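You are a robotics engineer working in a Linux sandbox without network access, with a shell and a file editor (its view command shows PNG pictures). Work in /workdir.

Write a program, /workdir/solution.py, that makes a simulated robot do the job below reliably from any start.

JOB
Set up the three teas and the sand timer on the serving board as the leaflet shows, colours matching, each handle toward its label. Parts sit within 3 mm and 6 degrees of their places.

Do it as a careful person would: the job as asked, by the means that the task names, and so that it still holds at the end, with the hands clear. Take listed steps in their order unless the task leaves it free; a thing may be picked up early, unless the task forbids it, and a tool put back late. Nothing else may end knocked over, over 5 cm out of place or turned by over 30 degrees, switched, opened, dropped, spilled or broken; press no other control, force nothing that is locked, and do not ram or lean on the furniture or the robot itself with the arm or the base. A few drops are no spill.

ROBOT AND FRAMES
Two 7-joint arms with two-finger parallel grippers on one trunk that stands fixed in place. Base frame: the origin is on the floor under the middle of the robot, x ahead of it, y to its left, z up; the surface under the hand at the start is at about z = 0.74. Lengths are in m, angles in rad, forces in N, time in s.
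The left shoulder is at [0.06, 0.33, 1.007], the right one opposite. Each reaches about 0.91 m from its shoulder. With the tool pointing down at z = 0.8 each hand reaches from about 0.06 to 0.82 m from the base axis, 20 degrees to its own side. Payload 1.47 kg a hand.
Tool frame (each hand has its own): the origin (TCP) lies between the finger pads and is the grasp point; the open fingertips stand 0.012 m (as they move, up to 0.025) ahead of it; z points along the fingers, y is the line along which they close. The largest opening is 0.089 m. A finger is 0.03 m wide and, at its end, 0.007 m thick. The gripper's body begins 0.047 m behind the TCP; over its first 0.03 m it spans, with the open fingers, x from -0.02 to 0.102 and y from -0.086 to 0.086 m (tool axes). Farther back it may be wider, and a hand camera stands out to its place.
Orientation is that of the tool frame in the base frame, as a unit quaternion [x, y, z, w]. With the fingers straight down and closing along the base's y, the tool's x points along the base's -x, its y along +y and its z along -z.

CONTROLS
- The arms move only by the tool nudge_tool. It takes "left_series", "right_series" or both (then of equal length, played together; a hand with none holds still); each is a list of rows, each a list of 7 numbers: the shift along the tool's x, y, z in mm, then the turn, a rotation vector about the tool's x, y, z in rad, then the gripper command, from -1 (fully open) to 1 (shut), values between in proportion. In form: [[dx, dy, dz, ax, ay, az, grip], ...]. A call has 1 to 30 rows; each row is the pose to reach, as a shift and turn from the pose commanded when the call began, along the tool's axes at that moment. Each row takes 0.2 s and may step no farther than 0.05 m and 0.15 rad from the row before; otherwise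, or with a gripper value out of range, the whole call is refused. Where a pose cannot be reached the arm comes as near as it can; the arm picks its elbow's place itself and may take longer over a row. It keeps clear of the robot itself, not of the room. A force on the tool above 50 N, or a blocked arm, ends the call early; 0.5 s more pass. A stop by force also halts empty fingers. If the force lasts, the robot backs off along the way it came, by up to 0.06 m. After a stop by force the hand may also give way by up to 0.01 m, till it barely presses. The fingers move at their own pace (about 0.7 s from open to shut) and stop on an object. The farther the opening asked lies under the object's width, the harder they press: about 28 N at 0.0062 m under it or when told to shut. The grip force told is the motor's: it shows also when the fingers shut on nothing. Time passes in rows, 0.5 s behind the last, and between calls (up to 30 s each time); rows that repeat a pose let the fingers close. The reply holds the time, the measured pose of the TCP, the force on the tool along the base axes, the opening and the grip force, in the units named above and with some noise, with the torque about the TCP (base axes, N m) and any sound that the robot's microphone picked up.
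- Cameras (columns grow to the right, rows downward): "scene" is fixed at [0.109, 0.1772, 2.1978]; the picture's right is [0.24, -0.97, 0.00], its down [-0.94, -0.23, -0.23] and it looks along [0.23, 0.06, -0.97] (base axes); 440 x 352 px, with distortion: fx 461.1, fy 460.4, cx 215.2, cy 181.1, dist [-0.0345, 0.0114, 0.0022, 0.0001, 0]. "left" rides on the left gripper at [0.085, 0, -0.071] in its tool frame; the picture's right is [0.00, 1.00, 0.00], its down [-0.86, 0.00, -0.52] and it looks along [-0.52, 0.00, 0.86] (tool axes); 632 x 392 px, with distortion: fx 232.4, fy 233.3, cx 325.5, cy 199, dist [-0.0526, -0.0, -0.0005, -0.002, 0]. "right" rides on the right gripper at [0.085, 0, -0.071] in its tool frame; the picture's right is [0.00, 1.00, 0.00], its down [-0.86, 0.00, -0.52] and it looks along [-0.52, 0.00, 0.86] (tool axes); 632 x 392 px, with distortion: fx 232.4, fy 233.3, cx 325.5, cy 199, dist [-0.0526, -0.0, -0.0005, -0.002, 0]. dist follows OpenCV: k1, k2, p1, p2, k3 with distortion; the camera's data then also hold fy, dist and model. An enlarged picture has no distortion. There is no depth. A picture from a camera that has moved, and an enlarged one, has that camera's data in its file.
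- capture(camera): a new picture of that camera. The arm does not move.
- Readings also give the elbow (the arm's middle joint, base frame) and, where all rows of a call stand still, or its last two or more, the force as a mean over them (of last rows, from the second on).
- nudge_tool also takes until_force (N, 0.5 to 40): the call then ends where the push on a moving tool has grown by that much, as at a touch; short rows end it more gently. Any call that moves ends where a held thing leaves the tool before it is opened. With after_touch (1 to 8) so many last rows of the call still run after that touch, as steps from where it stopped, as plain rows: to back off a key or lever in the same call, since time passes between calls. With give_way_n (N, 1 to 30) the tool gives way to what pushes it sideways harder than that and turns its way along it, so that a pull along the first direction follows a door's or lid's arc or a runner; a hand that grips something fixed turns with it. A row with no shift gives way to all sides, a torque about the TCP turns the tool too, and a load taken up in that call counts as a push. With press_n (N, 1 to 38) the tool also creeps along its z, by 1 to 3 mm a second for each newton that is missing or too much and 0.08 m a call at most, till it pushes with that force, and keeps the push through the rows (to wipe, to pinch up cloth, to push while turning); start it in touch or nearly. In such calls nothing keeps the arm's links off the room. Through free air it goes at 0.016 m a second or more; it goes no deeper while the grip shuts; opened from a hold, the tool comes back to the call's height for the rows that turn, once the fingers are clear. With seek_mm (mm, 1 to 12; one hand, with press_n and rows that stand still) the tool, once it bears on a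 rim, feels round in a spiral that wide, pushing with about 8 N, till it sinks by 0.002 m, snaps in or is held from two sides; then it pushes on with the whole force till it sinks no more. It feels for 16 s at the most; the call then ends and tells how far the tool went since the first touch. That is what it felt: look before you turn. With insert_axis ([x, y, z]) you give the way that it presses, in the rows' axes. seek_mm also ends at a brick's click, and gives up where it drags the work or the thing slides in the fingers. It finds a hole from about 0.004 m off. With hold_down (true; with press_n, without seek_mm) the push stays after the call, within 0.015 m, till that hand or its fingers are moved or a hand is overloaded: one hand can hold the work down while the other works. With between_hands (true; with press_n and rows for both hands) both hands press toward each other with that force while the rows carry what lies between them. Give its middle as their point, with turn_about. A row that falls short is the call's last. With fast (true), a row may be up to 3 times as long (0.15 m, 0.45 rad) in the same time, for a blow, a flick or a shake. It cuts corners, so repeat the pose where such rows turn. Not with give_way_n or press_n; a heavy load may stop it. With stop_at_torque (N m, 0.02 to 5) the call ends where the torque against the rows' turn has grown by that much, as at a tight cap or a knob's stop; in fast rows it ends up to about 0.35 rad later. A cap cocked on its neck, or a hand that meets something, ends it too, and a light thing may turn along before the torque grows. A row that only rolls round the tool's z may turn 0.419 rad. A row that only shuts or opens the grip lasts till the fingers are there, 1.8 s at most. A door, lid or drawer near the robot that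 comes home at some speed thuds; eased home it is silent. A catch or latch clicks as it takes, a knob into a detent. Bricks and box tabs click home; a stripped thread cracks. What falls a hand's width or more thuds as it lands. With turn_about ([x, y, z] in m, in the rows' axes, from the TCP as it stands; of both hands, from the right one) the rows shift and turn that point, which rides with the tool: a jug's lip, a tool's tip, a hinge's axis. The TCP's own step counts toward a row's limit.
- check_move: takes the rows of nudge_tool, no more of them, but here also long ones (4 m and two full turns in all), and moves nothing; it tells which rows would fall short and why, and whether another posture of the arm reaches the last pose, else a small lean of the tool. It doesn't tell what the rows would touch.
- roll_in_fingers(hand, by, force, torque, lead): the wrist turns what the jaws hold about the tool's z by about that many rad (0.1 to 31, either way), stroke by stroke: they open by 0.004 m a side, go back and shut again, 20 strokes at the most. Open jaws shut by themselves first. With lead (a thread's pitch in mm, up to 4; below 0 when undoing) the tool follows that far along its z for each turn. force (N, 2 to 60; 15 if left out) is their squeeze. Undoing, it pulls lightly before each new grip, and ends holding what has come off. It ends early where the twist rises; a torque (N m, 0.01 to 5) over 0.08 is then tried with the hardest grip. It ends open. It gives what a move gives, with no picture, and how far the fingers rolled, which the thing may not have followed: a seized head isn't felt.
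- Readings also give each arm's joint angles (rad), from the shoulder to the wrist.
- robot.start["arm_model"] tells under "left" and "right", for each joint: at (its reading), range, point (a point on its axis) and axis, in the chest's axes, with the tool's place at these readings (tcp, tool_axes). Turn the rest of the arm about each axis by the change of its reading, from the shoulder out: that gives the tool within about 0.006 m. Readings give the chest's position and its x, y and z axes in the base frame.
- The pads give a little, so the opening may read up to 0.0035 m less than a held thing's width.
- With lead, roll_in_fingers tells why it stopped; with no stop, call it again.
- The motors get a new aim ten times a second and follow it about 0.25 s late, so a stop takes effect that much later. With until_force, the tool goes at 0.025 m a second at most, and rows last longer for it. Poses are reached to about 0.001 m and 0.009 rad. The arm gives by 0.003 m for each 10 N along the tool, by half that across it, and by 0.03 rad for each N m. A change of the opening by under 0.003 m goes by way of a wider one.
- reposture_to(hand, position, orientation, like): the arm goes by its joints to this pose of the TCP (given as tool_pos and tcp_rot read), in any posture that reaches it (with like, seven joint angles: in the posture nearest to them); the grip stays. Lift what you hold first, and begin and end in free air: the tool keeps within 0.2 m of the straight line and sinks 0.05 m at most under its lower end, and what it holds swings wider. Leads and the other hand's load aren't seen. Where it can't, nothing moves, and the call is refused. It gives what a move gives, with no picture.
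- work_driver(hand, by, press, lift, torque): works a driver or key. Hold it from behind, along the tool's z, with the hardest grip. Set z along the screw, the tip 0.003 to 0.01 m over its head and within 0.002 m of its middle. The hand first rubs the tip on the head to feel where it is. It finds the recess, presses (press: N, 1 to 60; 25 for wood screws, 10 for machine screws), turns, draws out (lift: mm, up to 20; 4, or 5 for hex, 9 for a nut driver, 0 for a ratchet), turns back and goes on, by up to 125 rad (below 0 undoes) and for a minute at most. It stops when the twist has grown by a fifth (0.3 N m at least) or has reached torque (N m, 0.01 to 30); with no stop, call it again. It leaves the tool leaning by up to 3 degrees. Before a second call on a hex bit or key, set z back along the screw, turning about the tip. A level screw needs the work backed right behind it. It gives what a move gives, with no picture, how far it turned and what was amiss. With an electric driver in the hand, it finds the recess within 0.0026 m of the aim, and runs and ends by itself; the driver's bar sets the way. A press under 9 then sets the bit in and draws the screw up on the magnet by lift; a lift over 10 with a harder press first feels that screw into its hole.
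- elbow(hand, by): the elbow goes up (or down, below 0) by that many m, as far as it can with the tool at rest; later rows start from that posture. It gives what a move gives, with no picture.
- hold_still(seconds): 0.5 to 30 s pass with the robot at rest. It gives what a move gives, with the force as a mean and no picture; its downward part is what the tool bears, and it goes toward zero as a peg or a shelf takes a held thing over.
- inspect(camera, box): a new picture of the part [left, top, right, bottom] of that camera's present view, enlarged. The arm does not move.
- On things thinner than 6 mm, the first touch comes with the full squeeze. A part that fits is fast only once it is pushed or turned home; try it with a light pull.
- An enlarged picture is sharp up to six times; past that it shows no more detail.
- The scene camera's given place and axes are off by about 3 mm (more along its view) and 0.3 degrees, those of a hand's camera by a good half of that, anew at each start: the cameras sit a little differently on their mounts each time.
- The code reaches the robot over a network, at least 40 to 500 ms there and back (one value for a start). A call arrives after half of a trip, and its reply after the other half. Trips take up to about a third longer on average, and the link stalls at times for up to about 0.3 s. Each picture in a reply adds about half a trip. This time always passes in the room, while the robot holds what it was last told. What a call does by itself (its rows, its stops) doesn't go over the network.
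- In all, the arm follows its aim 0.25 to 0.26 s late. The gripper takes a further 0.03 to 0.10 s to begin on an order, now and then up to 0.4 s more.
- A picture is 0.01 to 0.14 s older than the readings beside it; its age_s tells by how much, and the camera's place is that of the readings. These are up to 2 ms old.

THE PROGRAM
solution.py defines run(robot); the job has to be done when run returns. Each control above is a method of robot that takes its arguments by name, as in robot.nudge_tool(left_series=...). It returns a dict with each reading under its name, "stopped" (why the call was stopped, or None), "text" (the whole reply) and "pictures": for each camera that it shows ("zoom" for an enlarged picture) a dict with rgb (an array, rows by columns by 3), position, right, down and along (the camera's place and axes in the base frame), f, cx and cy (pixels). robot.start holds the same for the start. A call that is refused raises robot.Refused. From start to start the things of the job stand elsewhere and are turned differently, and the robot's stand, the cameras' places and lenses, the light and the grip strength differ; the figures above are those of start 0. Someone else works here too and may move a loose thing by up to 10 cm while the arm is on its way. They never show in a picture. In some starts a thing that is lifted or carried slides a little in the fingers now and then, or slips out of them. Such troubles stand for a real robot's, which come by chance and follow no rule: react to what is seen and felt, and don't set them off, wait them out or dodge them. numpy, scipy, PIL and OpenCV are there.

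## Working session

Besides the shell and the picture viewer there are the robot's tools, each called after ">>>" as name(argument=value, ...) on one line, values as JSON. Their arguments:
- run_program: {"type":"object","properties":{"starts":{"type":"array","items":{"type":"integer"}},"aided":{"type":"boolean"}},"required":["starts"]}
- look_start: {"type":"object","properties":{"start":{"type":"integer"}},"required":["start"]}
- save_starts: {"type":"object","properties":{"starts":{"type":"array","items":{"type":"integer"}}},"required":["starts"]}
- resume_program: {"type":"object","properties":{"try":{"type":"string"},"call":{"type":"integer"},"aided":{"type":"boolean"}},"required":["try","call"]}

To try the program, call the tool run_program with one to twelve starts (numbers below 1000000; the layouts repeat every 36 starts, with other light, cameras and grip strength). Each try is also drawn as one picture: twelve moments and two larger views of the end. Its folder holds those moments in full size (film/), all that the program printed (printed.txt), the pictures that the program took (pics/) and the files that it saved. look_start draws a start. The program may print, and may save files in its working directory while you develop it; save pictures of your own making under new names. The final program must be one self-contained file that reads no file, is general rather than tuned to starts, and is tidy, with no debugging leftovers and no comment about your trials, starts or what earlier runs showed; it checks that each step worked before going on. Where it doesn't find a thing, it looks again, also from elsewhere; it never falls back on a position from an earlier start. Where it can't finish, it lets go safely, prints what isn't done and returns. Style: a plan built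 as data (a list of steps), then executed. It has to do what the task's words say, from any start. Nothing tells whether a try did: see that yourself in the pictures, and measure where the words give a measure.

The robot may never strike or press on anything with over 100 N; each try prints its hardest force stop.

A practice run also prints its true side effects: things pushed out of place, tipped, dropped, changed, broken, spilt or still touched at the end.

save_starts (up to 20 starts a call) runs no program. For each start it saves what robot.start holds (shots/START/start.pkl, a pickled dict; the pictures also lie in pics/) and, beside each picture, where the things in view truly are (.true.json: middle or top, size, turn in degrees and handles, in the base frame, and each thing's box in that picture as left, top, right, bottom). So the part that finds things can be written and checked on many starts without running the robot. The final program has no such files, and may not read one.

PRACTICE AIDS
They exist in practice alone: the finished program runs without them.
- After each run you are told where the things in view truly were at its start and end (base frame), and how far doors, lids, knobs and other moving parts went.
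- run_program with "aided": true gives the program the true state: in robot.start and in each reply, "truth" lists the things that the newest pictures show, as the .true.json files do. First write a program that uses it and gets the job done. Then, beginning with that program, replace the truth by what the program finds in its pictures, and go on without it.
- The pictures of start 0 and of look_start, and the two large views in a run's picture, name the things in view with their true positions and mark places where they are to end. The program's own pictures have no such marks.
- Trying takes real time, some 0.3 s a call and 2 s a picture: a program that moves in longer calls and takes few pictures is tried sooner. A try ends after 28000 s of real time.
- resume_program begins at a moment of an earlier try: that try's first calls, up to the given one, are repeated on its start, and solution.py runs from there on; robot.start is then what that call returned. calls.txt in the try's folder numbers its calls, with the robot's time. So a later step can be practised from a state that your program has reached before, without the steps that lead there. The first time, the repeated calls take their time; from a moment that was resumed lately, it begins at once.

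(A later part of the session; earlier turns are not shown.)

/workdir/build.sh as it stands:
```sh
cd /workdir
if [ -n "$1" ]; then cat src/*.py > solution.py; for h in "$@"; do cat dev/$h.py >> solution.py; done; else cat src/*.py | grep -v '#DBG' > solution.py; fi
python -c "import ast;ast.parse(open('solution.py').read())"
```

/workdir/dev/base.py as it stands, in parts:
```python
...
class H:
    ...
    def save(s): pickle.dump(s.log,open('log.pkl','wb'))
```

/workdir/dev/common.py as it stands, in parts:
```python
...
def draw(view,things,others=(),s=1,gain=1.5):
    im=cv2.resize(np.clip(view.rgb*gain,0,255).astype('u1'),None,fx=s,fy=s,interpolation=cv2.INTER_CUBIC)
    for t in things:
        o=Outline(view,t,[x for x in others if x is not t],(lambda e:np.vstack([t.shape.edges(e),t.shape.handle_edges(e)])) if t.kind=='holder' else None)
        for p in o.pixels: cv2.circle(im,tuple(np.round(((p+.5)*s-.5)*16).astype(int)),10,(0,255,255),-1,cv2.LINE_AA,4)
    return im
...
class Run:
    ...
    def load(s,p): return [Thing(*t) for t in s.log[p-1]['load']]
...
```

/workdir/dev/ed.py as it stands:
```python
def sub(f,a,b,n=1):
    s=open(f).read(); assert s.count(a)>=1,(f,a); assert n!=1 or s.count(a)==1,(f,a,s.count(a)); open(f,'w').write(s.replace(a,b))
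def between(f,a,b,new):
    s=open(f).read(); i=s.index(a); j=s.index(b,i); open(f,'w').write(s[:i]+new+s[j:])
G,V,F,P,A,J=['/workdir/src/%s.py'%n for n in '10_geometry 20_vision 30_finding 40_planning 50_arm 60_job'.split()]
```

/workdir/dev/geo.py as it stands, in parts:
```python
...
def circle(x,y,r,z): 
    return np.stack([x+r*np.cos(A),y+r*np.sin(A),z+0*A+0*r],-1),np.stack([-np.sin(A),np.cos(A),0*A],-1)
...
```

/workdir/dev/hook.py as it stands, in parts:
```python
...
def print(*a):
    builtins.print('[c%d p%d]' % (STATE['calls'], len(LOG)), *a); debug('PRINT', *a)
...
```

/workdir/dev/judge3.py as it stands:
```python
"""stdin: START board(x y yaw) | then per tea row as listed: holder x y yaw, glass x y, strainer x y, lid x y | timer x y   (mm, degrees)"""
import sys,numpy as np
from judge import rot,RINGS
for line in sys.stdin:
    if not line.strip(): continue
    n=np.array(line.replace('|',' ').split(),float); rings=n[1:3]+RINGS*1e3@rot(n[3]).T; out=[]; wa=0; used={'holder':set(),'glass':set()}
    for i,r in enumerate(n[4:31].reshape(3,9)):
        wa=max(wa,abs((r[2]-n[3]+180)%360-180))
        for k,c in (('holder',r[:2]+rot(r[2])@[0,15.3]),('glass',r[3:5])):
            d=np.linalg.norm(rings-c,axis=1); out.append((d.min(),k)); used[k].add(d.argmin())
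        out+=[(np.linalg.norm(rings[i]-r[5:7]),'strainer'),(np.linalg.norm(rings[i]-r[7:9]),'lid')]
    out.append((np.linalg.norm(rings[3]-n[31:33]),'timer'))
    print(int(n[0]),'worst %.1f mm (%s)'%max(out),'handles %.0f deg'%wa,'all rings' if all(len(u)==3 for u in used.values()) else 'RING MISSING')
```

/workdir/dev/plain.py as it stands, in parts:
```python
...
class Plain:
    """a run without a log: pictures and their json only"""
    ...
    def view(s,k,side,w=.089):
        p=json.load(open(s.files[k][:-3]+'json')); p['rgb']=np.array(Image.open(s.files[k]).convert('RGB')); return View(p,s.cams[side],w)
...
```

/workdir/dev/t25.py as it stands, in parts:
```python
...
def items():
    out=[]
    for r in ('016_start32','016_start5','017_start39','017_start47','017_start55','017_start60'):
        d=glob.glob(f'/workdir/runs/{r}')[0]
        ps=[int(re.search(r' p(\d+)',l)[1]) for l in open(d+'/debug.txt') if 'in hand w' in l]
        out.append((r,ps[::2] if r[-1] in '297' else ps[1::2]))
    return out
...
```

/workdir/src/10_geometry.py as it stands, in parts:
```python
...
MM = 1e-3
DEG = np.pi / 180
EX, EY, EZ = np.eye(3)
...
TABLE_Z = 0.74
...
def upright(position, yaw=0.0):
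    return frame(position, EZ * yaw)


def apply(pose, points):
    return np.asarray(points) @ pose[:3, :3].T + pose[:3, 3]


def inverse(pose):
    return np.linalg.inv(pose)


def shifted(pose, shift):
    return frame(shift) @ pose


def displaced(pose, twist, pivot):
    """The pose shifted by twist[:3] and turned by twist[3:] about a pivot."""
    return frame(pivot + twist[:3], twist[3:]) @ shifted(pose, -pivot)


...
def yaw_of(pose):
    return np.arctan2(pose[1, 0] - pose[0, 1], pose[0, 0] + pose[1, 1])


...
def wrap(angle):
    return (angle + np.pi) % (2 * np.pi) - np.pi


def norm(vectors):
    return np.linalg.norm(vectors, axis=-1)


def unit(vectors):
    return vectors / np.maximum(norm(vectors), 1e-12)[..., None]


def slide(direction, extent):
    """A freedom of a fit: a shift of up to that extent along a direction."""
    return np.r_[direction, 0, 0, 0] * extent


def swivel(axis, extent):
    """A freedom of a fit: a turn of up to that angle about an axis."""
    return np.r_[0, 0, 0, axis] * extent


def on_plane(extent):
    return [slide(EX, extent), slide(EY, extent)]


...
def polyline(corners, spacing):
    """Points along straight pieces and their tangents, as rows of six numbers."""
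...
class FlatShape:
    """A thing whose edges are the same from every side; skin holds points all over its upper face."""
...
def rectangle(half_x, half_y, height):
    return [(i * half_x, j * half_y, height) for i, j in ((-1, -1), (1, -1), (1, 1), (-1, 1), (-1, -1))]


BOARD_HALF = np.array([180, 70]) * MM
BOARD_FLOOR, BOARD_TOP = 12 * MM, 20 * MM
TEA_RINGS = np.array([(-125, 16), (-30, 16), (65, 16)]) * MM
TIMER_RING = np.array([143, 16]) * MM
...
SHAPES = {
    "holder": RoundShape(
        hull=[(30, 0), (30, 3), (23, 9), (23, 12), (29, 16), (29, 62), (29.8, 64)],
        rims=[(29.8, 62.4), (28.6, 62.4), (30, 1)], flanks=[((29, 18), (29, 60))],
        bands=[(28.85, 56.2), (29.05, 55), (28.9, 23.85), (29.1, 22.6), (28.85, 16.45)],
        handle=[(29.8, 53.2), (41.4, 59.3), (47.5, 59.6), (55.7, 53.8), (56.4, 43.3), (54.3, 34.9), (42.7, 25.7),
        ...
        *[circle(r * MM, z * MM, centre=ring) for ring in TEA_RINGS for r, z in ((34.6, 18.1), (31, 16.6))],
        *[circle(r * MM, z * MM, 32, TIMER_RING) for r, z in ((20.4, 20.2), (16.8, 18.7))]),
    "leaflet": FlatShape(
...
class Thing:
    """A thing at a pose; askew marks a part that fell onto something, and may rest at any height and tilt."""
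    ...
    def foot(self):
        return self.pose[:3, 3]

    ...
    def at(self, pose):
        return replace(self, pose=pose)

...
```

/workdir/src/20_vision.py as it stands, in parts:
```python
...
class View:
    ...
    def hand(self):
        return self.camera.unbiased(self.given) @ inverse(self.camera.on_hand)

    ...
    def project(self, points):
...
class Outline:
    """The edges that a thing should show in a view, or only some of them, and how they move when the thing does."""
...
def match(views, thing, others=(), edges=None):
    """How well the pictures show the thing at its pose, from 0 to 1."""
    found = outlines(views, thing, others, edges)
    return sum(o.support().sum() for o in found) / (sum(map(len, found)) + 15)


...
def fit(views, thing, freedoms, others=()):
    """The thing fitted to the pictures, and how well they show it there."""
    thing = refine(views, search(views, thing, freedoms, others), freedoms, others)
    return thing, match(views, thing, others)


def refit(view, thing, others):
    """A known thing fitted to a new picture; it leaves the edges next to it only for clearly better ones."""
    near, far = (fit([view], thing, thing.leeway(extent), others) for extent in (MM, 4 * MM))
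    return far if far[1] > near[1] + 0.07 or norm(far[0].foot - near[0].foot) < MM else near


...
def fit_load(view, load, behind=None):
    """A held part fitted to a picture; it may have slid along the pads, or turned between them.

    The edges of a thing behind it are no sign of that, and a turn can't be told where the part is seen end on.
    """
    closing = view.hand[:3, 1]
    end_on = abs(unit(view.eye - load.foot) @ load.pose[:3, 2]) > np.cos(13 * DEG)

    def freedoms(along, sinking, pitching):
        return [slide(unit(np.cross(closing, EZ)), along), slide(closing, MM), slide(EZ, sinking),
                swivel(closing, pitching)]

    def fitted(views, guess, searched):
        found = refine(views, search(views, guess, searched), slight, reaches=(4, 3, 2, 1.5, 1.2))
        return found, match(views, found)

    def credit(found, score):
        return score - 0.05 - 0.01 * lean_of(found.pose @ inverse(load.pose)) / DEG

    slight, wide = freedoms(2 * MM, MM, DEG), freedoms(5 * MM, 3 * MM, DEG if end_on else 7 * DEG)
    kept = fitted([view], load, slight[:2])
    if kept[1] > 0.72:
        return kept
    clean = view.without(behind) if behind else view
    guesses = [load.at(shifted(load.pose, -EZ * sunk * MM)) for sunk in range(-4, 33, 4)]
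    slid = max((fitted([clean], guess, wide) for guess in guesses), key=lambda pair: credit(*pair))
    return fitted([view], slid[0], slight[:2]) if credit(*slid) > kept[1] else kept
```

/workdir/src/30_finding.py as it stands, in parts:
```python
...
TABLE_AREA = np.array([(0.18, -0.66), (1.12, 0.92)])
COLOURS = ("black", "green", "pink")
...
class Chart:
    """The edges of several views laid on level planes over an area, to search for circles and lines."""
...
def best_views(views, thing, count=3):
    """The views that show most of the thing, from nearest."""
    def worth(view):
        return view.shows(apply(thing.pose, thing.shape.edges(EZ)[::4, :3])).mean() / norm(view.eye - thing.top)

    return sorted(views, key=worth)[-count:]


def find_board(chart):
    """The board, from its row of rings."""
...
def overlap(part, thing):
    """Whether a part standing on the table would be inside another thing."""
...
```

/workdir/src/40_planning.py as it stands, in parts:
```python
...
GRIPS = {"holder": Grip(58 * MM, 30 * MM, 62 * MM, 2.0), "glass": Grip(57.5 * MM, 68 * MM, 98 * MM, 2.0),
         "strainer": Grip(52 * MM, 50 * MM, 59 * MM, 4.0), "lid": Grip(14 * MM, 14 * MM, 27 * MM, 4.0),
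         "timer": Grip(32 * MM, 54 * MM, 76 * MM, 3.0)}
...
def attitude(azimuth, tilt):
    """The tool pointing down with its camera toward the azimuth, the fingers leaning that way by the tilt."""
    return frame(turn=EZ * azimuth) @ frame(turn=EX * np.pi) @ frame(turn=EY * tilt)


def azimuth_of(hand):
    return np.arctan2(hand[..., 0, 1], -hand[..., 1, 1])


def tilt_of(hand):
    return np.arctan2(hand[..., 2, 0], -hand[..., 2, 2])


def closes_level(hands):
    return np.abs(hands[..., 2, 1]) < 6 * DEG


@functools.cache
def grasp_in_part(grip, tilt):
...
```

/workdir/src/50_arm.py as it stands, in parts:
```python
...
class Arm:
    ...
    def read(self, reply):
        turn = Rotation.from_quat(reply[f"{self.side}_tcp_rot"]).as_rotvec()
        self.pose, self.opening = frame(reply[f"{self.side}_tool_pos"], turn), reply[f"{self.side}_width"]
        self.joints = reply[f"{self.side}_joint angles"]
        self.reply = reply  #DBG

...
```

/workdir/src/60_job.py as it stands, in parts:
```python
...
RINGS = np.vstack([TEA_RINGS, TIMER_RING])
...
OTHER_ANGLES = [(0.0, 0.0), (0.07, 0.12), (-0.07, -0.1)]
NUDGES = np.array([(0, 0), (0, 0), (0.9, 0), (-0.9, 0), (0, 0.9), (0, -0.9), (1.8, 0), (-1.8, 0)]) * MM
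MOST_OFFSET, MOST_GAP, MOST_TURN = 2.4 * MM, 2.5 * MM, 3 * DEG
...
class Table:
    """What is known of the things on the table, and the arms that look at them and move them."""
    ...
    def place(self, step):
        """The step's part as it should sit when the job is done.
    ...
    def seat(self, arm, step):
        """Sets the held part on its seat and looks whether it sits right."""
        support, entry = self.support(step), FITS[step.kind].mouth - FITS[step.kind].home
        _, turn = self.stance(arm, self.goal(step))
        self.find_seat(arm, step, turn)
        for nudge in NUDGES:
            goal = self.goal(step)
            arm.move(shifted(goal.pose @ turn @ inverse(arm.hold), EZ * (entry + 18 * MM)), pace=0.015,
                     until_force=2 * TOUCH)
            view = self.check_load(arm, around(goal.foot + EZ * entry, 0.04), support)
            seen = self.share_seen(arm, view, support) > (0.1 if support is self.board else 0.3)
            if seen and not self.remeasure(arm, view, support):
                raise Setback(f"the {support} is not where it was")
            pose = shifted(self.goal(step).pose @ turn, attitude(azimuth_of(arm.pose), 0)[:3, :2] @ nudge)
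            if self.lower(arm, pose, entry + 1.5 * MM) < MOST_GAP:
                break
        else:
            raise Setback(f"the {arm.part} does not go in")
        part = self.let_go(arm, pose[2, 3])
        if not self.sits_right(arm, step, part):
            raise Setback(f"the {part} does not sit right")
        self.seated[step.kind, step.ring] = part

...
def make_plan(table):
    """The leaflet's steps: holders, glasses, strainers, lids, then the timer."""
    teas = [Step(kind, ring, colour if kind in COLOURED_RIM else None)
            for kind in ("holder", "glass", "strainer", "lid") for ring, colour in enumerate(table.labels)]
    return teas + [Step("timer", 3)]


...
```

View /workdir/v/a.png

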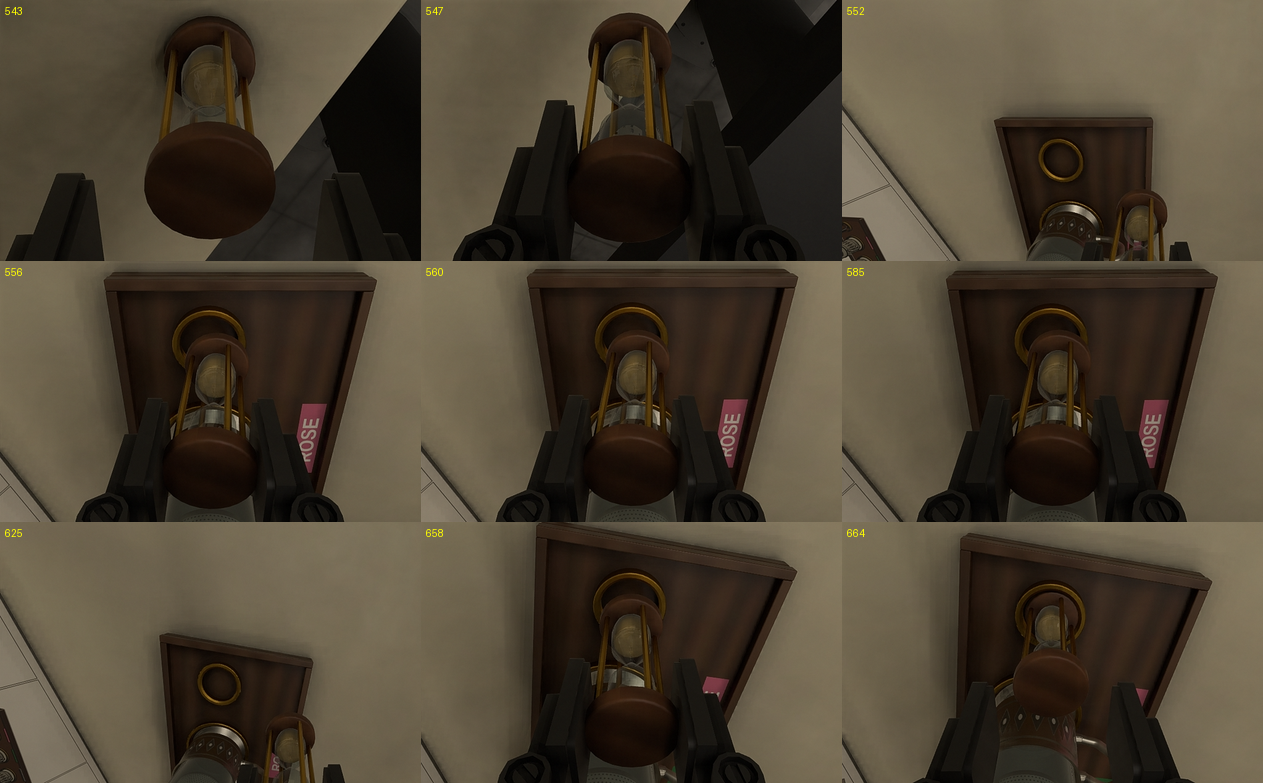

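```bash
cd /workdir/dev && cat > t79.py <<'EOF'
from plain import *
R=Plain('035_start143'); T,M=pickle.load(open('/tmp/035_start143.pkl','rb')); T=[Thing(*t) for t in T]
for k in M: R.cams[k].mount=M[k]
board=T[0]; timer=[t for t in T if t.kind=='timer'][0]; g=GRIPS['timer']
for pre,side,ks in ((543,552,(547,556,560,565,569,573,577,581,585,596)),(615,625,(620,629,633,637,641,645,650,654,658))):
    v=R.view(pre,'left',.048)
    if pre>600: timer=timer.at(upright((*v.hand[:2,3],TABLE_Z)))
    timer,sc=fit([v],timer,on_plane(8*MM)); print(timer.foot,sc,tilt_of(v.hand)/DEG)
    hold=inverse(v.hand)@shifted(timer.pose,EZ*(g.high-g.low+12*MM)); hold[1,3]=0
    board,sc=refit(R.view(side,'left',.032),board,[]); print('ring',apply(board.pose,(*TIMER_RING,0)),sc)
    for k in ks:
        v=R.view(k,'left',.0316); load=timer.at(v.hand@hold); new,sc=fit_load(v,load,board if overlap(load,board) else None)
        cl=v.hand[:3,1]; ax=unit(np.cross(cl,EZ))
        free,fs=fit([v],new,[slide(ax,2*MM),slide(cl,1*MM),slide(EZ,2*MM),swivel(cl,3*DEG),swivel(ax,5*DEG)])
        loc=lambda p:(apply(inverse(v.hand),p)/MM).round(1)
        b2,bs=refit(v,board,[free])
        print(k,'before %.2f after %.2f'%(match([v],load),sc),'foot',loc(new.foot),'| free %.2f'%fs,'foot',loc(free.foot),'top',loc(free.top),'ring',apply(b2.pose,(*TIMER_RING,0))[:2],'%.2f'%bs)
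        if sc>.3: hold=inverse(v.hand)@new.pose
EOF
python t79.py; cat /tmp/old_fit_load.txt | head -3; cat hook.py | head -60
```

```text
[ 0.3339 -0.1239  0.74  ] 0.7120370851053961 0.1889360098058151
ring [ 0.571  -0.0268  0.74  ] 0.7358130449831668
547 before 0.34 after 0.57 foot [-0.  -0.1 78.3] | free 0.57 foot [-0.  -0.  78.2] top [ 0.7 -0.1  2.2] ring [ 0.571  -0.0268] 0.00
556 before 0.20 after 0.37 foot [-1.3  0.6 78.4] | free 0.64 foot [-0.4  3.3 77.8] top [-0.1 -0.5  1.9] ring [ 0.5717 -0.0263] 0.52
560 before 0.34 after 0.36 foot [-1.  -0.3 78.5] | free 0.65 foot [-0.3  3.3 77.7] top [ 0.2 -0.6  1.8] ring [ 0.5712 -0.0262] 0.56
565 before 0.34 after 0.37 foot [-1.5  0.1 78.5] | free 0.63 foot [-0.4  3.3 77.8] top [ 0.  -0.5  1.9] ring [ 0.5713 -0.0265] 0.53
569 before 0.37 after 0.37 foot [-1.5  0.2 78.6] | free 0.63 foot [-0.2  3.4 77.5] top [ 0.3 -0.5  1.6] ring [ 0.5719 -0.0266] 0.53
573 before 0.37 after 0.37 foot [-1.5  0.  78.6] | free 0.64 foot [-0.4  3.4 77.8] top [ 0.  -0.5  1.9] ring [ 0.5719 -0.0267] 0.54
577 before 0.35 after 0.36 foot [-1.6  0.3 78.6] | free 0.64 foot [-0.3  3.4 77.5] top [ 0.3 -0.6  1.6] ring [ 0.5716 -0.0264] 0.51
581 before 0.36 after 0.36 foot [-1.5  0.2 78.6] | free 0.64 foot [-0.4  3.4 77.8] top [ 0.  -0.6  1.9] ring [ 0.5712 -0.0265] 0.53
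585 before 0.35 after 0.35 foot [-1.6  0.2 78.7] | free 0.63 foot [-0.3  3.4 77.6] top [ 0.3 -0.6  1.7] ring [ 0.5714 -0.0264] 0.53
596 before 0.24 after 0.24 foot [-1.5  0.2 78.6] | free 0.52 foot [-0.3  3.5 77.7] top [-0.1 -0.2  1.8] ring [ 0.571  -0.0268] 0.00
[0.3451 0.2156 0.74  ] 0.7252879837252042 0.016838485157583852
ring [ 0.5708 -0.0273  0.74  ] 0.6925353967946031
620 before 0.46 after 0.48 foot [-0.1 -0.4 78.4] | free 0.58 foot [-0.  -0.5 78.1] top [ 0.1 -0.1  2.1] ring [ 0.5708 -0.0273] 0.00
629 before 0.57 after 0.61 foot [-0.2 -0.1 78.4] | free 0.66 foot [-0.1 -0.6 78.4] top [-0.2 -0.2  2.4] ring [ 0.5708 -0.0275] 0.56
633 before 0.60 after 0.60 foot [-0.4 -0.  78.5] | free 0.64 foot [-0.3 -0.6 78.4] top [-0.2 -0.2  2.4] ring [ 0.571  -0.0267] 0.57
637 before 0.60 after 0.61 foot [-0.6 -0.1 78.5] | free 0.66 foot [-0.4 -0.6 78.4] top [-0.2 -0.2  2.4] ring [ 0.5711 -0.0265] 0.61
641 before 0.59 after 0.59 foot [-0.5 -0.1 78.4] | free 0.65 foot [-0.4 -0.6 78.4] top [-0.1 -0.2  2.4] ring [ 0.5709 -0.0269] 0.62
645 before 0.61 after 0.61 foot [-0.8 -0.  78.5] | free 0.67 foot [-0.6 -0.7 78.4] top [-0.1 -0.2  2.4] ring [ 0.5708 -0.0275] 0.59
650 before 0.58 after 0.59 foot [-0.8 -0.1 78.4] | free 0.64 foot [-0.7 -0.7 78.3] top [-0.  -0.2  2.3] ring [ 0.5705 -0.0279] 0.56
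654 before 0.59 after 0.59 foot [-0.9 -0.1 78.5] | free 0.65 foot [-0.8 -0.6 78.4] top [-0.2 -0.2  2.4] ring [ 0.5708 -0.0279] 0.59
658 before 0.60 after 0.60 foot [-0.9 -0.2 78.5] | free 0.65 foot [-0.7 -0.6 78.4] top [-0.2 -0.2  2.4] ring [ 0.5707 -0.0277] 0.60
def fit_load_old(view, load):
    """A held part fitted to a picture; it may have slid along the pads, or turned between them."""
    closing = view.hand[:3, 1]


import pickle, time, traceback, builtins
np.set_printoptions(suppress=True, linewidth=200, precision=2)
LOG, LINES, STATE = [], [], {'calls': 0, 'truth': None, 'clock': 0}
def fmt(a):
    if isinstance(a, np.ndarray) and a.size <= 3 and np.abs(a).max() < 1 and np.abs(a).max() > .7: return np.array2string(a, precision=3)
    return str(a)
def debug(*a, level=1):
    LINES.append('%s[c%d p%d t%.0f] ' % (' ' if level > 1 else '', STATE['calls'], len(LOG), STATE['clock']) + ' '.join(map(fmt, a)))
def print(*a):
    builtins.print('[c%d p%d]' % (STATE['calls'], len(LOG)), *a); debug('PRINT', *a)
NAMES = {'holder': 'glass holder', 'glass': 'tea glass', 'timer': 'sand timer', 'board': 'serving board'}
def note_truth(tag, part):
    T = STATE['truth']
    if not T: return
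    T = T['things'] if isinstance(T, dict) else T
    name = NAMES.get(part.kind) or f"{part.colour} strainer" + (' lid' if part.kind == 'lid' else '')
    c = apply(part.pose, [0, -.0153 * (part.kind == 'holder'), part.shape.height / 2])
    T = [t for t in T if t['name'] == name]
    if T:
        t = min(T, key=lambda t: norm(t['centre'] - c))
        debug('      truth', tag, 'est-true', (c - t['centre']) / MM, 'tilt', t['tilt'], 'yaw %.1f' % (wrap(yaw_of(part.pose) - t['yaw'] * DEG) / DEG) if part.kind == 'holder' else '')
class Spy:
    def __init__(s, robot): s.robot = robot; s.start = robot.start; s.Refused = robot.Refused; s.last = robot.start
    def __getattr__(s, name):
        def call(**kw):
            r = getattr(s.robot, name)(**kw); STATE['calls'] += 1
            if 'clock' in r: STATE['clock'] = r['clock']
            if 'left_tool_pos' in r: s.last = r
            if r.get('pictures'):
                STATE['truth'] = r.get('truth'); pic = dict(list(r['pictures'].values())[0]); pic.pop('rgb')
                LOG.append(dict(cam=kw.get('camera'), call=STATE['calls'], pic=pic, truth=r.get('truth'), r={k: v for k, v in s.last.items() if k.startswith(('left', 'right'))},
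                                things=[(t.kind, t.pose.copy(), t.colour) for t in STATE['table'].things if t] if 'table' in STATE else [],
                                load=[(a.part.kind, a.pose @ a.hold, a.part.colour) for a in STATE['table'].arms.values() if a.part] if 'table' in STATE else []))
            for k in ('sound', 'sounds'):
                if r.get(k): debug('SOUND', r[k])
            if name == 'nudge_tool' and any(w in r['text'] for w in ('thud', 'left the', 'slip', 'click', 'crack')): debug('TEXT', [l for l in r['text'].split('\n') if not l.startswith(('left_', 'right_', 'clock', 'chest'))])
            return r
        return call
_init = Table.__init__
def _spy_init(self, robot): _init(self, robot); STATE['table'] = self
Table.__init__ = _spy_init
_run = run
def run(robot):
    t0 = time.process_time()
    try: _run(Spy(robot))
    except Exception: print(traceback.format_exc()[-400:]); debug(traceback.format_exc())
    finally:
        debug('cpu', time.process_time() - t0)
        open('debug.txt', 'w').write('\n'.join(LINES) + '\n')
        pickle.dump(dict(log=LOG, mounts={s: a.camera.mount for s, a in STATE['table'].arms.items()}), open('log.pkl', 'wb'))
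```

```bash
cd /workdir/dev && cat > t80.py <<'EOF'
from plain import *
R=Plain('035_start143'); T,M=pickle.load(open('/tmp/035_start143.pkl','rb')); T=[Thing(*t) for t in T]
for k in M: R.cams[k].mount=M[k]
board=T[0]; print('survey ring',apply(board.pose,(*TIMER_RING,0)),board.foot,yaw_of(board.pose)/DEG)
tb=Table.__new__(Table); tb.board=board; tb.board_while_empty={}; tb.labels=list(COLOURS); teas=[tb.place(s) for s in make_plan(tb)[:-1]]
ims=[]
for k in (625,650):
    v=R.view(k,'left',.0316); load=Thing('timer',shifted(upright(apply(v.hand,(0,0,.0784))),(0,0,0)))
    b,sc=refit(v,board,teas+[load]); print(k,apply(b.pose,(*TIMER_RING,0)),sc,len(Outline(v,b,teas+[load])),v.focus)
    im=draw(v,[b],teas+[load],s=3,gain=2.2); x,y=(v.project(apply(b.pose,(*TIMER_RING,.02)))*3).astype(int); im=np.pad(im,((400,400),(400,400),(0,0)))
    ims.append(im[y+400-330:y+400+230,x+400-320:x+400+320])
Image.fromarray(np.hstack(ims)).save('/workdir/v/a.png')
EOF
python t80.py
```

```text
survey ring [ 0.5702 -0.026   0.74  ] [0.5868 0.117  0.74  ] -102.98908462440447
625 [ 0.5707 -0.0272  0.74  ] 0.8286863584146144 164 [391.9 391.9]
650 [ 0.5709 -0.0268  0.74  ] 0.6098576778415935 90 [498.5 498.5]
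```

View /workdir/v/a.png

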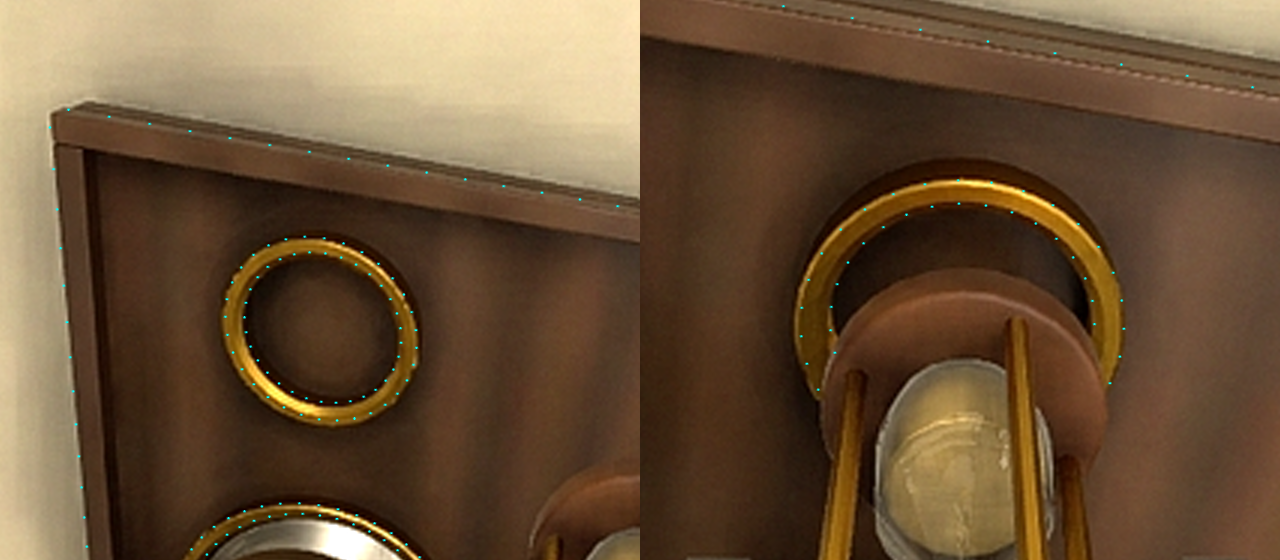

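```bash
cd /workdir/dev && export OMP_NUM_THREADS=1; ls -d ../runs/03[45]_* | sed 's/.*\///' | while read d; do [ -f /tmp/$d.pkl ] || echo $d; done | xargs -P2 -n1 python plain.py; cat > timer_cases.py <<'EOF'
from plain import *
def timer_case(d):
    R=Plain(d); T,M=pickle.load(open('/tmp/%s.pkl'%d,'rb')); T=[Thing(*t) for t in T]
    for k in M: R.cams[k].mount=M[k]
    j=max(i for i,k in enumerate(R.keys) if 'zoom' not in R.files[k]); side='left' if 'left' in R.files[R.keys[j]] else 'right'
    tb=Table.__new__(Table); tb.board=T[0]; tb.board_while_empty={}; tb.labels=list(COLOURS); teas=[tb.place(s) for s in make_plan(tb)[:-1]]
    pre,lift,aside,*close=R.keys[j+1:-3]
    return R,side,T[0],teas,pre,lift,aside,close,R.keys[-3]
RUNS=[os.path.basename(d) for d in sorted(glob.glob('/workdir/runs/03[45]_*'))]
def board_shape(n,outline=8,inner=None):
    old=SHAPES['board']
    return FlatShape(old.skin,*([polyline(rectangle(*BOARD_HALF,BOARD_TOP),outline*MM)] if outline else []),*([polyline(rectangle(*(BOARD_HALF-inner*MM),BOARD_TOP),outline*MM)] if inner else []),
        *[circle(r*MM,z*MM,centre=ring) for ring in TEA_RINGS for r,z in ((34.6,18.1),(31,16.6)) if outline],*[circle(r*MM,z*MM,n,TIMER_RING) for r,z in ((20.4,20.2),(16.8,18.7))])
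EOF
cat > t81.py <<'EOF'
from timer_cases import *
V={'now':board_shape(32),'96':board_shape(96),'ring':board_shape(96,0)}; np.set_printoptions(precision=1,floatmode='fixed',sign=' ')
for d in RUNS:
    R,side,board,teas,pre,lift,aside,close,after=timer_case(d); ring=lambda b:apply(b.pose,(*TIMER_RING,0)); cur={k:board for k in V}
    for k in [aside]+close:
        v=R.view(k,side,.0316); load=Thing('timer',upright(v.hand[:3,3]-EZ*.0784)); A=attitude(azimuth_of(v.hand),0)[:3,:2]; row=''
        for name,S in V.items():
            SHAPES['board']=S; cur[name],sc=refit(v,cur[name],teas+[load]); row+=' | %s %.2f'%((ring(cur[name])-ring(board))@A/MM,sc)
        print(d[-3:],k,'az %4.0f t%3.0f'%(wrap(azimuth_of(v.hand)-yaw_of(board.pose))/DEG,tilt_of(v.hand)/DEG),row)
EOF
python t81.py
```

```text
134 563 az   30 t -5  | [ 1.1 -0.1] 0.83 | [ 1.2 -0.2] 0.89 | [ 1.3 -0.2] 0.91
134 567 az   30 t -5  | [ 1.5 -0.7] 0.69 | [ 1.5 -0.6] 0.77 | [ 1.5 -0.6] 0.82
134 572 az   30 t -5  | [ 1.2 -0.6] 0.69 | [ 1.2 -0.6] 0.76 | [ 1.2 -0.5] 0.81
135 531 az   10 t  0  | [ 1.6 -0.1] 0.83 | [ 1.4 -0.3] 0.89 | [ 1.2 -0.5] 0.90
135 536 az   10 t  0  | [ 2.0 -0.6] 0.67 | [ 1.1 -0.1] 0.76 | [ 1.1  0.0] 0.80
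135 540 az   10 t -0  | [ 2.2  0.3] 0.63 | [ 1.2  0.1] 0.73 | [ 1.1  0.1] 0.80
135 544 az   10 t  0  | [ 2.2 -0.6] 0.67 | [ 1.0  0.1] 0.72 | [ 1.0  0.1] 0.78
135 548 az   10 t  0  | [ 1.9 -0.1] 0.64 | [ 0.8 -0.1] 0.74 | [ 0.9 -0.1] 0.80
136 533 az   41 t  0  | [ 1.3 -0.6] 0.81 | [ 1.4 -0.6] 0.88 | [ 1.4 -0.6] 0.91
136 537 az   40 t  0  | [ 1.8 -0.5] 0.73 | [ 1.8 -0.5] 0.78 | [ 1.9 -0.5] 0.81
137 608 az   19 t  0  | [ 2.9  0.8] 0.81 | [ 1.8  0.2] 0.82 | [ 1.9  0.2] 0.87
137 612 az   19 t  0  | [ 2.1  1.2] 0.66 | [ 2.3  1.3] 0.74 | [ 2.7  1.3] 0.75
138 519 az   30 t  0  | [ 1.2  1.1] 0.81 | [ 0.9  0.9] 0.88 | [ 0.9  0.8] 0.90
138 523 az   30 t  0  | [ 1.3  0.7] 0.69 | [ 1.1  0.6] 0.76 | [ 1.0  0.6] 0.79
138 527 az   30 t -0  | [ 1.2  1.1] 0.69 | [ 0.7  0.9] 0.74 | [ 0.8  0.9] 0.79
139 555 az   30 t -4  | [ 0.3 -0.1] 0.83 | [ 0.6 -0.1] 0.89 | [ 0.9 -0.1] 0.91
139 559 az   30 t -4  | [ 0.5 -0.5] 0.69 | [ 0.5 -0.4] 0.76 | [ 0.5 -0.4] 0.82
140 551 az   30 t -0  | [ 0.9  0.0] 0.82 | [ 1.2  0.1] 0.89 | [ 1.3  0.1] 0.91
140 555 az   30 t -0  | [ 1.4  0.7] 0.72 | [ 1.0  0.1] 0.79 | [ 1.0  0.0] 0.81
142 597 az  -30 t -5  | [-0.3 -0.2] 0.85 | [-0.3 -0.2] 0.90 | [-0.2 -0.2] 0.91
142 601 az  -30 t -5  | [-0.2  0.3] 0.69 | [-0.3  0.3] 0.76 | [-0.7  0.2] 0.79
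143 625 az   10 t -0  | [ 1.2 -0.6] 0.83 | [ 0.7 -0.8] 0.88 | [ 0.4 -1.0] 0.89
143 629 az   10 t -0  | [ 1.5 -0.6] 0.64 | [ 0.5 -1.0] 0.76 | [ 0.6 -1.1] 0.80
143 633 az   10 t -0  | [ 1.8 -0.5] 0.60 | [ 0.7 -0.9] 0.74 | [ 0.9 -1.1] 0.79
143 637 az   10 t  0  | [ 1.7 -0.7] 0.65 | [ 0.6 -1.1] 0.76 | [ 0.7 -1.1] 0.80
143 641 az   10 t  0  | [ 2.1 -0.5] 0.65 | [ 1.0 -0.8] 0.77 | [ 1.2 -1.0] 0.81
143 645 az   10 t  0  | [ 1.5 -0.7] 0.67 | [ 0.5 -1.0] 0.77 | [ 0.6 -1.1] 0.80
143 650 az   10 t  0  | [ 1.9 -0.5] 0.61 | [ 1.0 -1.3] 0.73 | [ 1.0 -1.1] 0.80
143 654 az   10 t  0  | [ 1.9 -0.8] 0.63 | [ 0.9 -1.1] 0.76 | [ 1.0 -1.3] 0.80
143 658 az   10 t  0  | [ 1.7 -0.5] 0.65 | [ 0.6 -0.9] 0.76 | [ 0.7 -1.0] 0.80
144 713 az   11 t -5  | [ 0.3 -1.4] 0.83 | [ 0.1 -1.6] 0.90 | [ 0.1 -1.7] 0.92
144 717 az   11 t -5  | [ 0.4 -1.7] 0.73 | [ 0.6 -1.8] 0.80 | [ 0.7 -1.8] 0.83
145 492 az   30 t  0  | [ 0.1 -0.3] 0.81 | [ 0.3 -0.3] 0.88 | [ 0.4 -0.3] 0.90
145 497 az   30 t  0  | [ 0.7 -0.8] 0.68 | [ 0.8 -0.8] 0.76 | [ 0.8 -0.7] 0.80
146 535 az   20 t -0  | [ 0.9 -0.6] 0.82 | [ 0.7 -0.9] 0.88 | [ 0.6 -1.2] 0.90
146 540 az   20 t  0  | [ 1.4 -0.2] 0.65 | [ 0.5 -0.6] 0.75 | [ 0.6 -0.7] 0.79
146 544 az   21 t -0  | [ 1.5 -0.7] 0.69 | [ 0.5 -1.0] 0.76 | [ 0.6 -1.0] 0.77
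146 548 az   20 t -0  | [ 1.4 -0.3] 0.66 | [ 0.4 -0.6] 0.74 | [ 0.5 -0.8] 0.79
146 552 az   20 t  0  | [ 1.4 -0.4] 0.68 | [ 0.5 -0.7] 0.75 | [ 0.6 -0.8] 0.78
147 729 az   20 t  0  | [ 1.2  1.0] 0.81 | [ 0.8  0.6] 0.88 | [ 0.7  0.5] 0.90
147 733 az   20 t  0  | [ 1.2  0.9] 0.63 | [ 0.5  0.5] 0.75 | [ 0.6  0.4] 0.78
```

```bash
cd /workdir && cp -r src /tmp/src_034 && cd dev && cat > e81.py <<'EOF'
from ed import *
sub(G,'circle(r * MM, z * MM, 32, TIMER_RING)','circle(r * MM, z * MM, 96, TIMER_RING)')
sub(J,'(0.1 if support is self.board else 0.3)','(0.08 if support is self.board else 0.3)')
sub(J,'NUDGES = np.array([(0, 0), (0, 0), (0.9, 0), (-0.9, 0), (0, 0.9), (0, -0.9), (1.8, 0), (-1.8, 0)]) * MM',
      'NUDGES = np.vstack([circle(radius * MM, 0, count)[:, :2] for radius, count in ((0, 2), (0.9, 4), (1.8, 8))])')
sub(P,'''def closes_level(hands):
    return np.abs(hands[..., 2, 1]) < 6 * DEG
''','''def closes_level(hands):
    """Which of the tool poses close about level, or as nearly so as any of them."""
    slants = np.abs(hands[:, 2, 1])
    return slants < max(6 * DEG, slants.min() + 0.1 * DEG)
''')
sub(V,'''    The edges of a thing behind it are no sign of that, and a turn can't be told where the part is seen end on.
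    """
    closing = view.hand[:3, 1]
''','''    The edges of a thing behind it are no sign of that, and a turn can't be told where the part is seen end on.
    The timer hangs by a thin cap, so it may also lean toward one pad.
    """
    closing = view.hand[:3, 1]
    ahead = unit(np.cross(closing, EZ))
''')
sub(V,'''        return [slide(unit(np.cross(closing, EZ)), along), slide(closing, MM), slide(EZ, sinking),
                swivel(closing, pitching)]
''','''        leaning = [swivel(ahead, 0.7 * pitching)] if load.kind == "timer" and not load.lies else []
        return [slide(ahead, along), slide(closing, MM), slide(EZ, sinking), swivel(closing, pitching), *leaning]
''')
EOF
python e81.py && grep -n "closes_level" ../src/*.py && python - <<'EOF'
s=open('/tmp/src_034/20_vision.py').read(); open('/tmp/fit_load_034.txt','w').write(s[s.index('def fit_load'):].replace('def fit_load','def fit_load_034'))
EOF
cat > t82.py <<'EOF'
from timer_cases import *
from multiprocessing import Pool
exec(open('/tmp/fit_load_034.txt').read()); np.set_printoptions(precision=1,floatmode='fixed',sign=' ')
def work(x):
    d,over=x; R,side,board,teas,pre,lift,aside,close,after=timer_case(d); g=GRIPS['timer']; out=[]
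    if over: pre,lift,aside,close=over
    v=R.view(pre,side,.048); timer,sc=fit([v],Thing('timer',upright((*v.hand[:2,3],TABLE_Z))),on_plane(8*MM))
    hold=inverse(v.hand)@shifted(timer.pose,EZ*(g.high-g.low+12*MM)); hold[1,3]=0; H=[hold,hold]
    board,_=refit(R.view(aside,side,.032),board,teas); rng=np.random.default_rng(lift)
    for k in [lift]+list(close[:3]):
        v=R.view(k,side,.0316); row='%s %d'%(d[-3:],k); B=None if k==lift else board
        for i,f in enumerate((fit_load_034,fit_load)):
            n,sc=f(v,timer.at(v.hand@H[i]),B)
            if sc>.3: H[i]=inverse(v.hand)@n.pose
            row+=' | %s %.2f'%(apply(inverse(v.hand),n.foot)/MM,sc)
        c=v.hand[:3,1]; a=unit(np.cross(c,EZ)); E=[]
        for _ in range(3 if B else 0):
            t=np.r_[a*rng.uniform(-3,3)*MM+EZ*rng.uniform(0,5)*MM,(c*rng.uniform(-3,3)+a*rng.uniform(-6,6))*DEG]
            E.append(norm((fit_load(v,n.at(displaced(n.pose,t,n.top)),B)[0].foot-n.foot)[:2])/MM)
        out.append(row+'  from wrong priors %s'%np.array(E))
    return out
for o in Pool(2).imap(work,[('035_start143',(543,547,552,(556,560,565)))]+[(d,None) for d in RUNS]): print('\n'.join(o),flush=True)
EOF
OMP_NUM_THREADS=1 timeout 550 python t82.py
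```

```text
../src/40_planning.py:67:def closes_level(hands):
../src/40_planning.py:194:    costs = np.where(closes_level(hands), strain_of(hands, side), np.inf)
../src/40_planning.py:220:    lifts, level = np.zeros(len(hands)), closes_level(hands)
143 547 | [-0.0 -0.1 78.3] 0.57 | [-0.1 -0.0 78.3] 0.58  from wrong priors []
143 556 | [-1.3  0.7 78.4] 0.36 | [-0.2  3.3 77.5] 0.63  from wrong priors [ 0.1  0.1  0.1]
143 560 | [-0.9 -0.5 78.5] 0.36 | [-0.2  3.3 77.5] 0.64  from wrong priors [ 0.1  0.1  0.1]
143 565 | [-1.5  0.1 78.5] 0.37 | [-0.3  3.3 77.5] 0.64  from wrong priors [ 0.1  0.2  0.1]
134 558 | [  6.5   0.1  78.6] 0.65 | [  6.5   0.0  78.6] 0.65  from wrong priors []
134 567 | [  6.6   0.0  78.6] 0.57 | [  6.6   0.0  78.6] 0.56  from wrong priors [ 0.1  0.1  0.1]
134 572 | [ 6.7 -0.0 78.5] 0.55 | [ 6.7 -0.0 78.5] 0.55  from wrong priors [ 0.1  0.1  0.1]
135 526 | [-1.6  0.5 77.3] 0.64 | [-1.7  0.5 77.4] 0.64  from wrong priors []
135 536 | [-1.6  0.4 77.4] 0.63 | [-1.6  0.5 77.4] 0.64  from wrong priors [ 0.3  0.0  0.1]
135 540 | [-1.6  0.3 77.4] 0.65 | [-1.5  0.5 77.4] 0.65  from wrong priors [ 0.2  0.2  0.2]
135 544 | [-1.7  0.4 77.4] 0.65 | [-1.6  0.5 77.4] 0.65  from wrong priors [ 4.1  0.2  0.2]
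136 530 | [-1.5 -0.5 78.3] 0.57 | [-1.4 -0.5 78.0] 0.57  from wrong priors []
136 537 | [-1.2 -0.5 78.0] 0.50 | [-1.1 -0.5 77.8] 0.53  from wrong priors [ 0.1  0.1  0.1]
137 605 | [  0.7   0.4  76.0] 0.59 | [  0.6   0.4  76.3] 0.59  from wrong priors []
137 612 | [  0.9   0.4  75.9] 0.56 | [  0.8   0.4  76.1] 0.57  from wrong priors [ 0.0  0.5  0.0]
138 516 | [-0.1  0.1 78.1] 0.67 | [-0.1  0.0 78.1] 0.67  from wrong priors []
138 523 | [  0.1   0.1  78.0] 0.57 | [  0.1   0.1  78.0] 0.57  from wrong priors [ 0.0  0.0  0.0]
138 527 | [-0.1  0.2 77.9] 0.57 | [-0.1  0.2 77.9] 0.57  from wrong priors [ 0.2  0.2  0.1]
139 549 | [  4.4   0.1  76.9] 0.63 | [  4.4   0.1  76.9] 0.63  from wrong priors []
139 559 | [  4.4   0.1  77.1] 0.56 | [  4.4   0.2  77.1] 0.56  from wrong priors [ 0.3  0.2  0.2]
140 548 | [-0.8  0.4 78.4] 0.60 | [-0.9  0.4 78.5] 0.66  from wrong priors []
140 555 | [-1.0  0.0 78.6] 0.49 | [-0.6  0.5 78.6] 0.53  from wrong priors [ 0.1  0.2  0.2]
142 591 | [ 5.5 -0.3 79.0] 0.61 | [ 5.5 -0.3 79.0] 0.65  from wrong priors []
142 601 | [ 5.5 -0.3 79.0] 0.50 | [ 5.6 -0.4 78.9] 0.52  from wrong priors [ 0.1  0.2  0.2]
143 620 | [-0.1 -0.4 78.4] 0.48 | [-0.1 -0.4 78.3] 0.58  from wrong priors []
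143 629 | [-0.2 -0.1 78.4] 0.61 | [-0.1 -0.5 78.3] 0.65  from wrong priors [ 0.1  0.1  0.1]
143 633 | [-0.4 -0.0 78.5] 0.60 | [-0.2 -0.5 78.3] 0.64  from wrong priors [ 0.2  0.2  0.1]
143 637 | [-0.6 -0.1 78.5] 0.61 | [-0.3 -0.6 78.3] 0.65  from wrong priors [ 0.1  0.3  0.1]
144 701 | [ 6.0 -0.0 78.0] 0.66 | [ 6.0 -0.0 77.9] 0.64  from wrong priors []
144 717 | [  6.1   0.2  78.2] 0.53 | [  6.0   0.0  78.1] 0.53  from wrong priors [ 0.4  0.3  0.3]
145 489 | [-0.6 -0.3 78.6] 0.52 | [-0.5 -0.3 78.6] 0.54  from wrong priors []
145 497 | [-0.4 -0.3 78.5] 0.50 | [-0.3 -0.3 78.4] 0.56  from wrong priors [ 0.1  0.1  3.2]
146 532 | [-0.1  0.3 78.8] 0.54 | [-0.1  0.4 78.8] 0.55  from wrong priors []
146 540 | [-0.0 -0.1 78.8] 0.52 | [  0.1   0.1  78.7] 0.54  from wrong priors [ 0.1  0.2  0.1]
146 544 | [-0.1 -0.0 78.8] 0.51 | [-0.0  0.2 78.7] 0.54  from wrong priors [ 0.1  0.0  0.1]
146 548 | [-0.5 -0.1 78.8] 0.51 | [-0.5  0.2 78.7] 0.54  from wrong priors [ 0.2  0.2  0.1]
147 726 | [-0.3  0.3 78.3] 0.68 | [-0.3  0.4 78.3] 0.72  from wrong priors []
147 733 | [-0.3  0.0 78.3] 0.61 | [-0.2  0.3 78.2] 0.62  from wrong priors [ 0.1  0.1  0.1]
```

```bash
cd /workdir/dev && cat > t83.py <<'EOF'
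from timer_cases import *
from multiprocessing import Pool
V={'old':board_shape(32),'new':board_shape(96)}; np.set_printoptions(precision=1,floatmode='fixed',sign=' ')
def work(d):
    R,side,board,teas,*_=timer_case(d); row=d[-3:]; P=np.c_[RINGS,np.zeros(4)]
    first=[R.view(k,'left' if i<4 else 'right') for i,k in enumerate(R.keys[:8])]; last=[R.view(k,'left') for k in R.keys[-2:]]
    for tag,chart in (('survey',Chart(first,TABLE_AREA)),('end',Chart(last,board.foot[:2]+[[-.32],[.32]]))):
        row+=' | '+tag
        for n,S in V.items():
            SHAPES['board']=S; b=find_board(chart)
            row+=' %s'%(b and '%.1fmm %.2f'%(norm(apply(b.pose,P)-apply(board.pose,P)).max()/MM,match(best_views(chart.views,b,4),b)))
    return row
for r in Pool(2).imap(work,RUNS): print(r,flush=True)
EOF
OMP_NUM_THREADS=1 timeout 550 python t83.py
```

```text
134 | survey 0.4mm 0.94 0.3mm 0.95 | end 0.8mm 0.48 0.9mm 0.49
135 | survey 0.2mm 0.93 0.3mm 0.94 | end 0.5mm 0.49 0.4mm 0.52
136 | survey 0.4mm 0.94 0.3mm 0.94 | end 0.7mm 0.46 0.7mm 0.47
137 | survey 0.2mm 0.91 0.9mm 0.91 | end 2.2mm 0.46 2.3mm 0.46
138 | survey 0.5mm 0.94 0.5mm 0.94 | end 1.2mm 0.48 1.2mm 0.51
139 | survey 0.5mm 0.94 0.4mm 0.94 | end 0.9mm 0.47 0.7mm 0.48
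140 | survey 0.4mm 0.94 0.4mm 0.94 | end 1.0mm 0.46 0.9mm 0.45
142 | survey 0.3mm 0.93 0.3mm 0.93 | end 0.6mm 0.51 0.7mm 0.48
143 | survey 0.2mm 0.93 0.2mm 0.94 | end 1.1mm 0.47 1.1mm 0.50
144 | survey 1.8mm 0.94 1.8mm 0.94 | end 1.8mm 0.49 1.7mm 0.51
145 | survey 0.3mm 0.94 0.3mm 0.94 | end 0.7mm 0.47 0.5mm 0.47
146 | survey 0.5mm 0.94 0.6mm 0.95 | end 0.9mm 0.47 0.9mm 0.47
147 | survey 0.3mm 0.94 0.2mm 0.95 | end 0.7mm 0.48 0.7mm 0.51
```

```bash
cd /workdir && sh build.sh && awk 'length>120' solution.py; python /tmp/unused.py; grep -c "debug\|DBG\|note_truth\|open(" solution.py; cp solution.py dev/final_036.txt; md5sum solution.py
```

```text
['run', '__len__']
edges {'eye'}
hides {'eye'}
undefined top self
0
1b46edcb9b7c3b2a823d5b83bb62b0a2  solution.py
```

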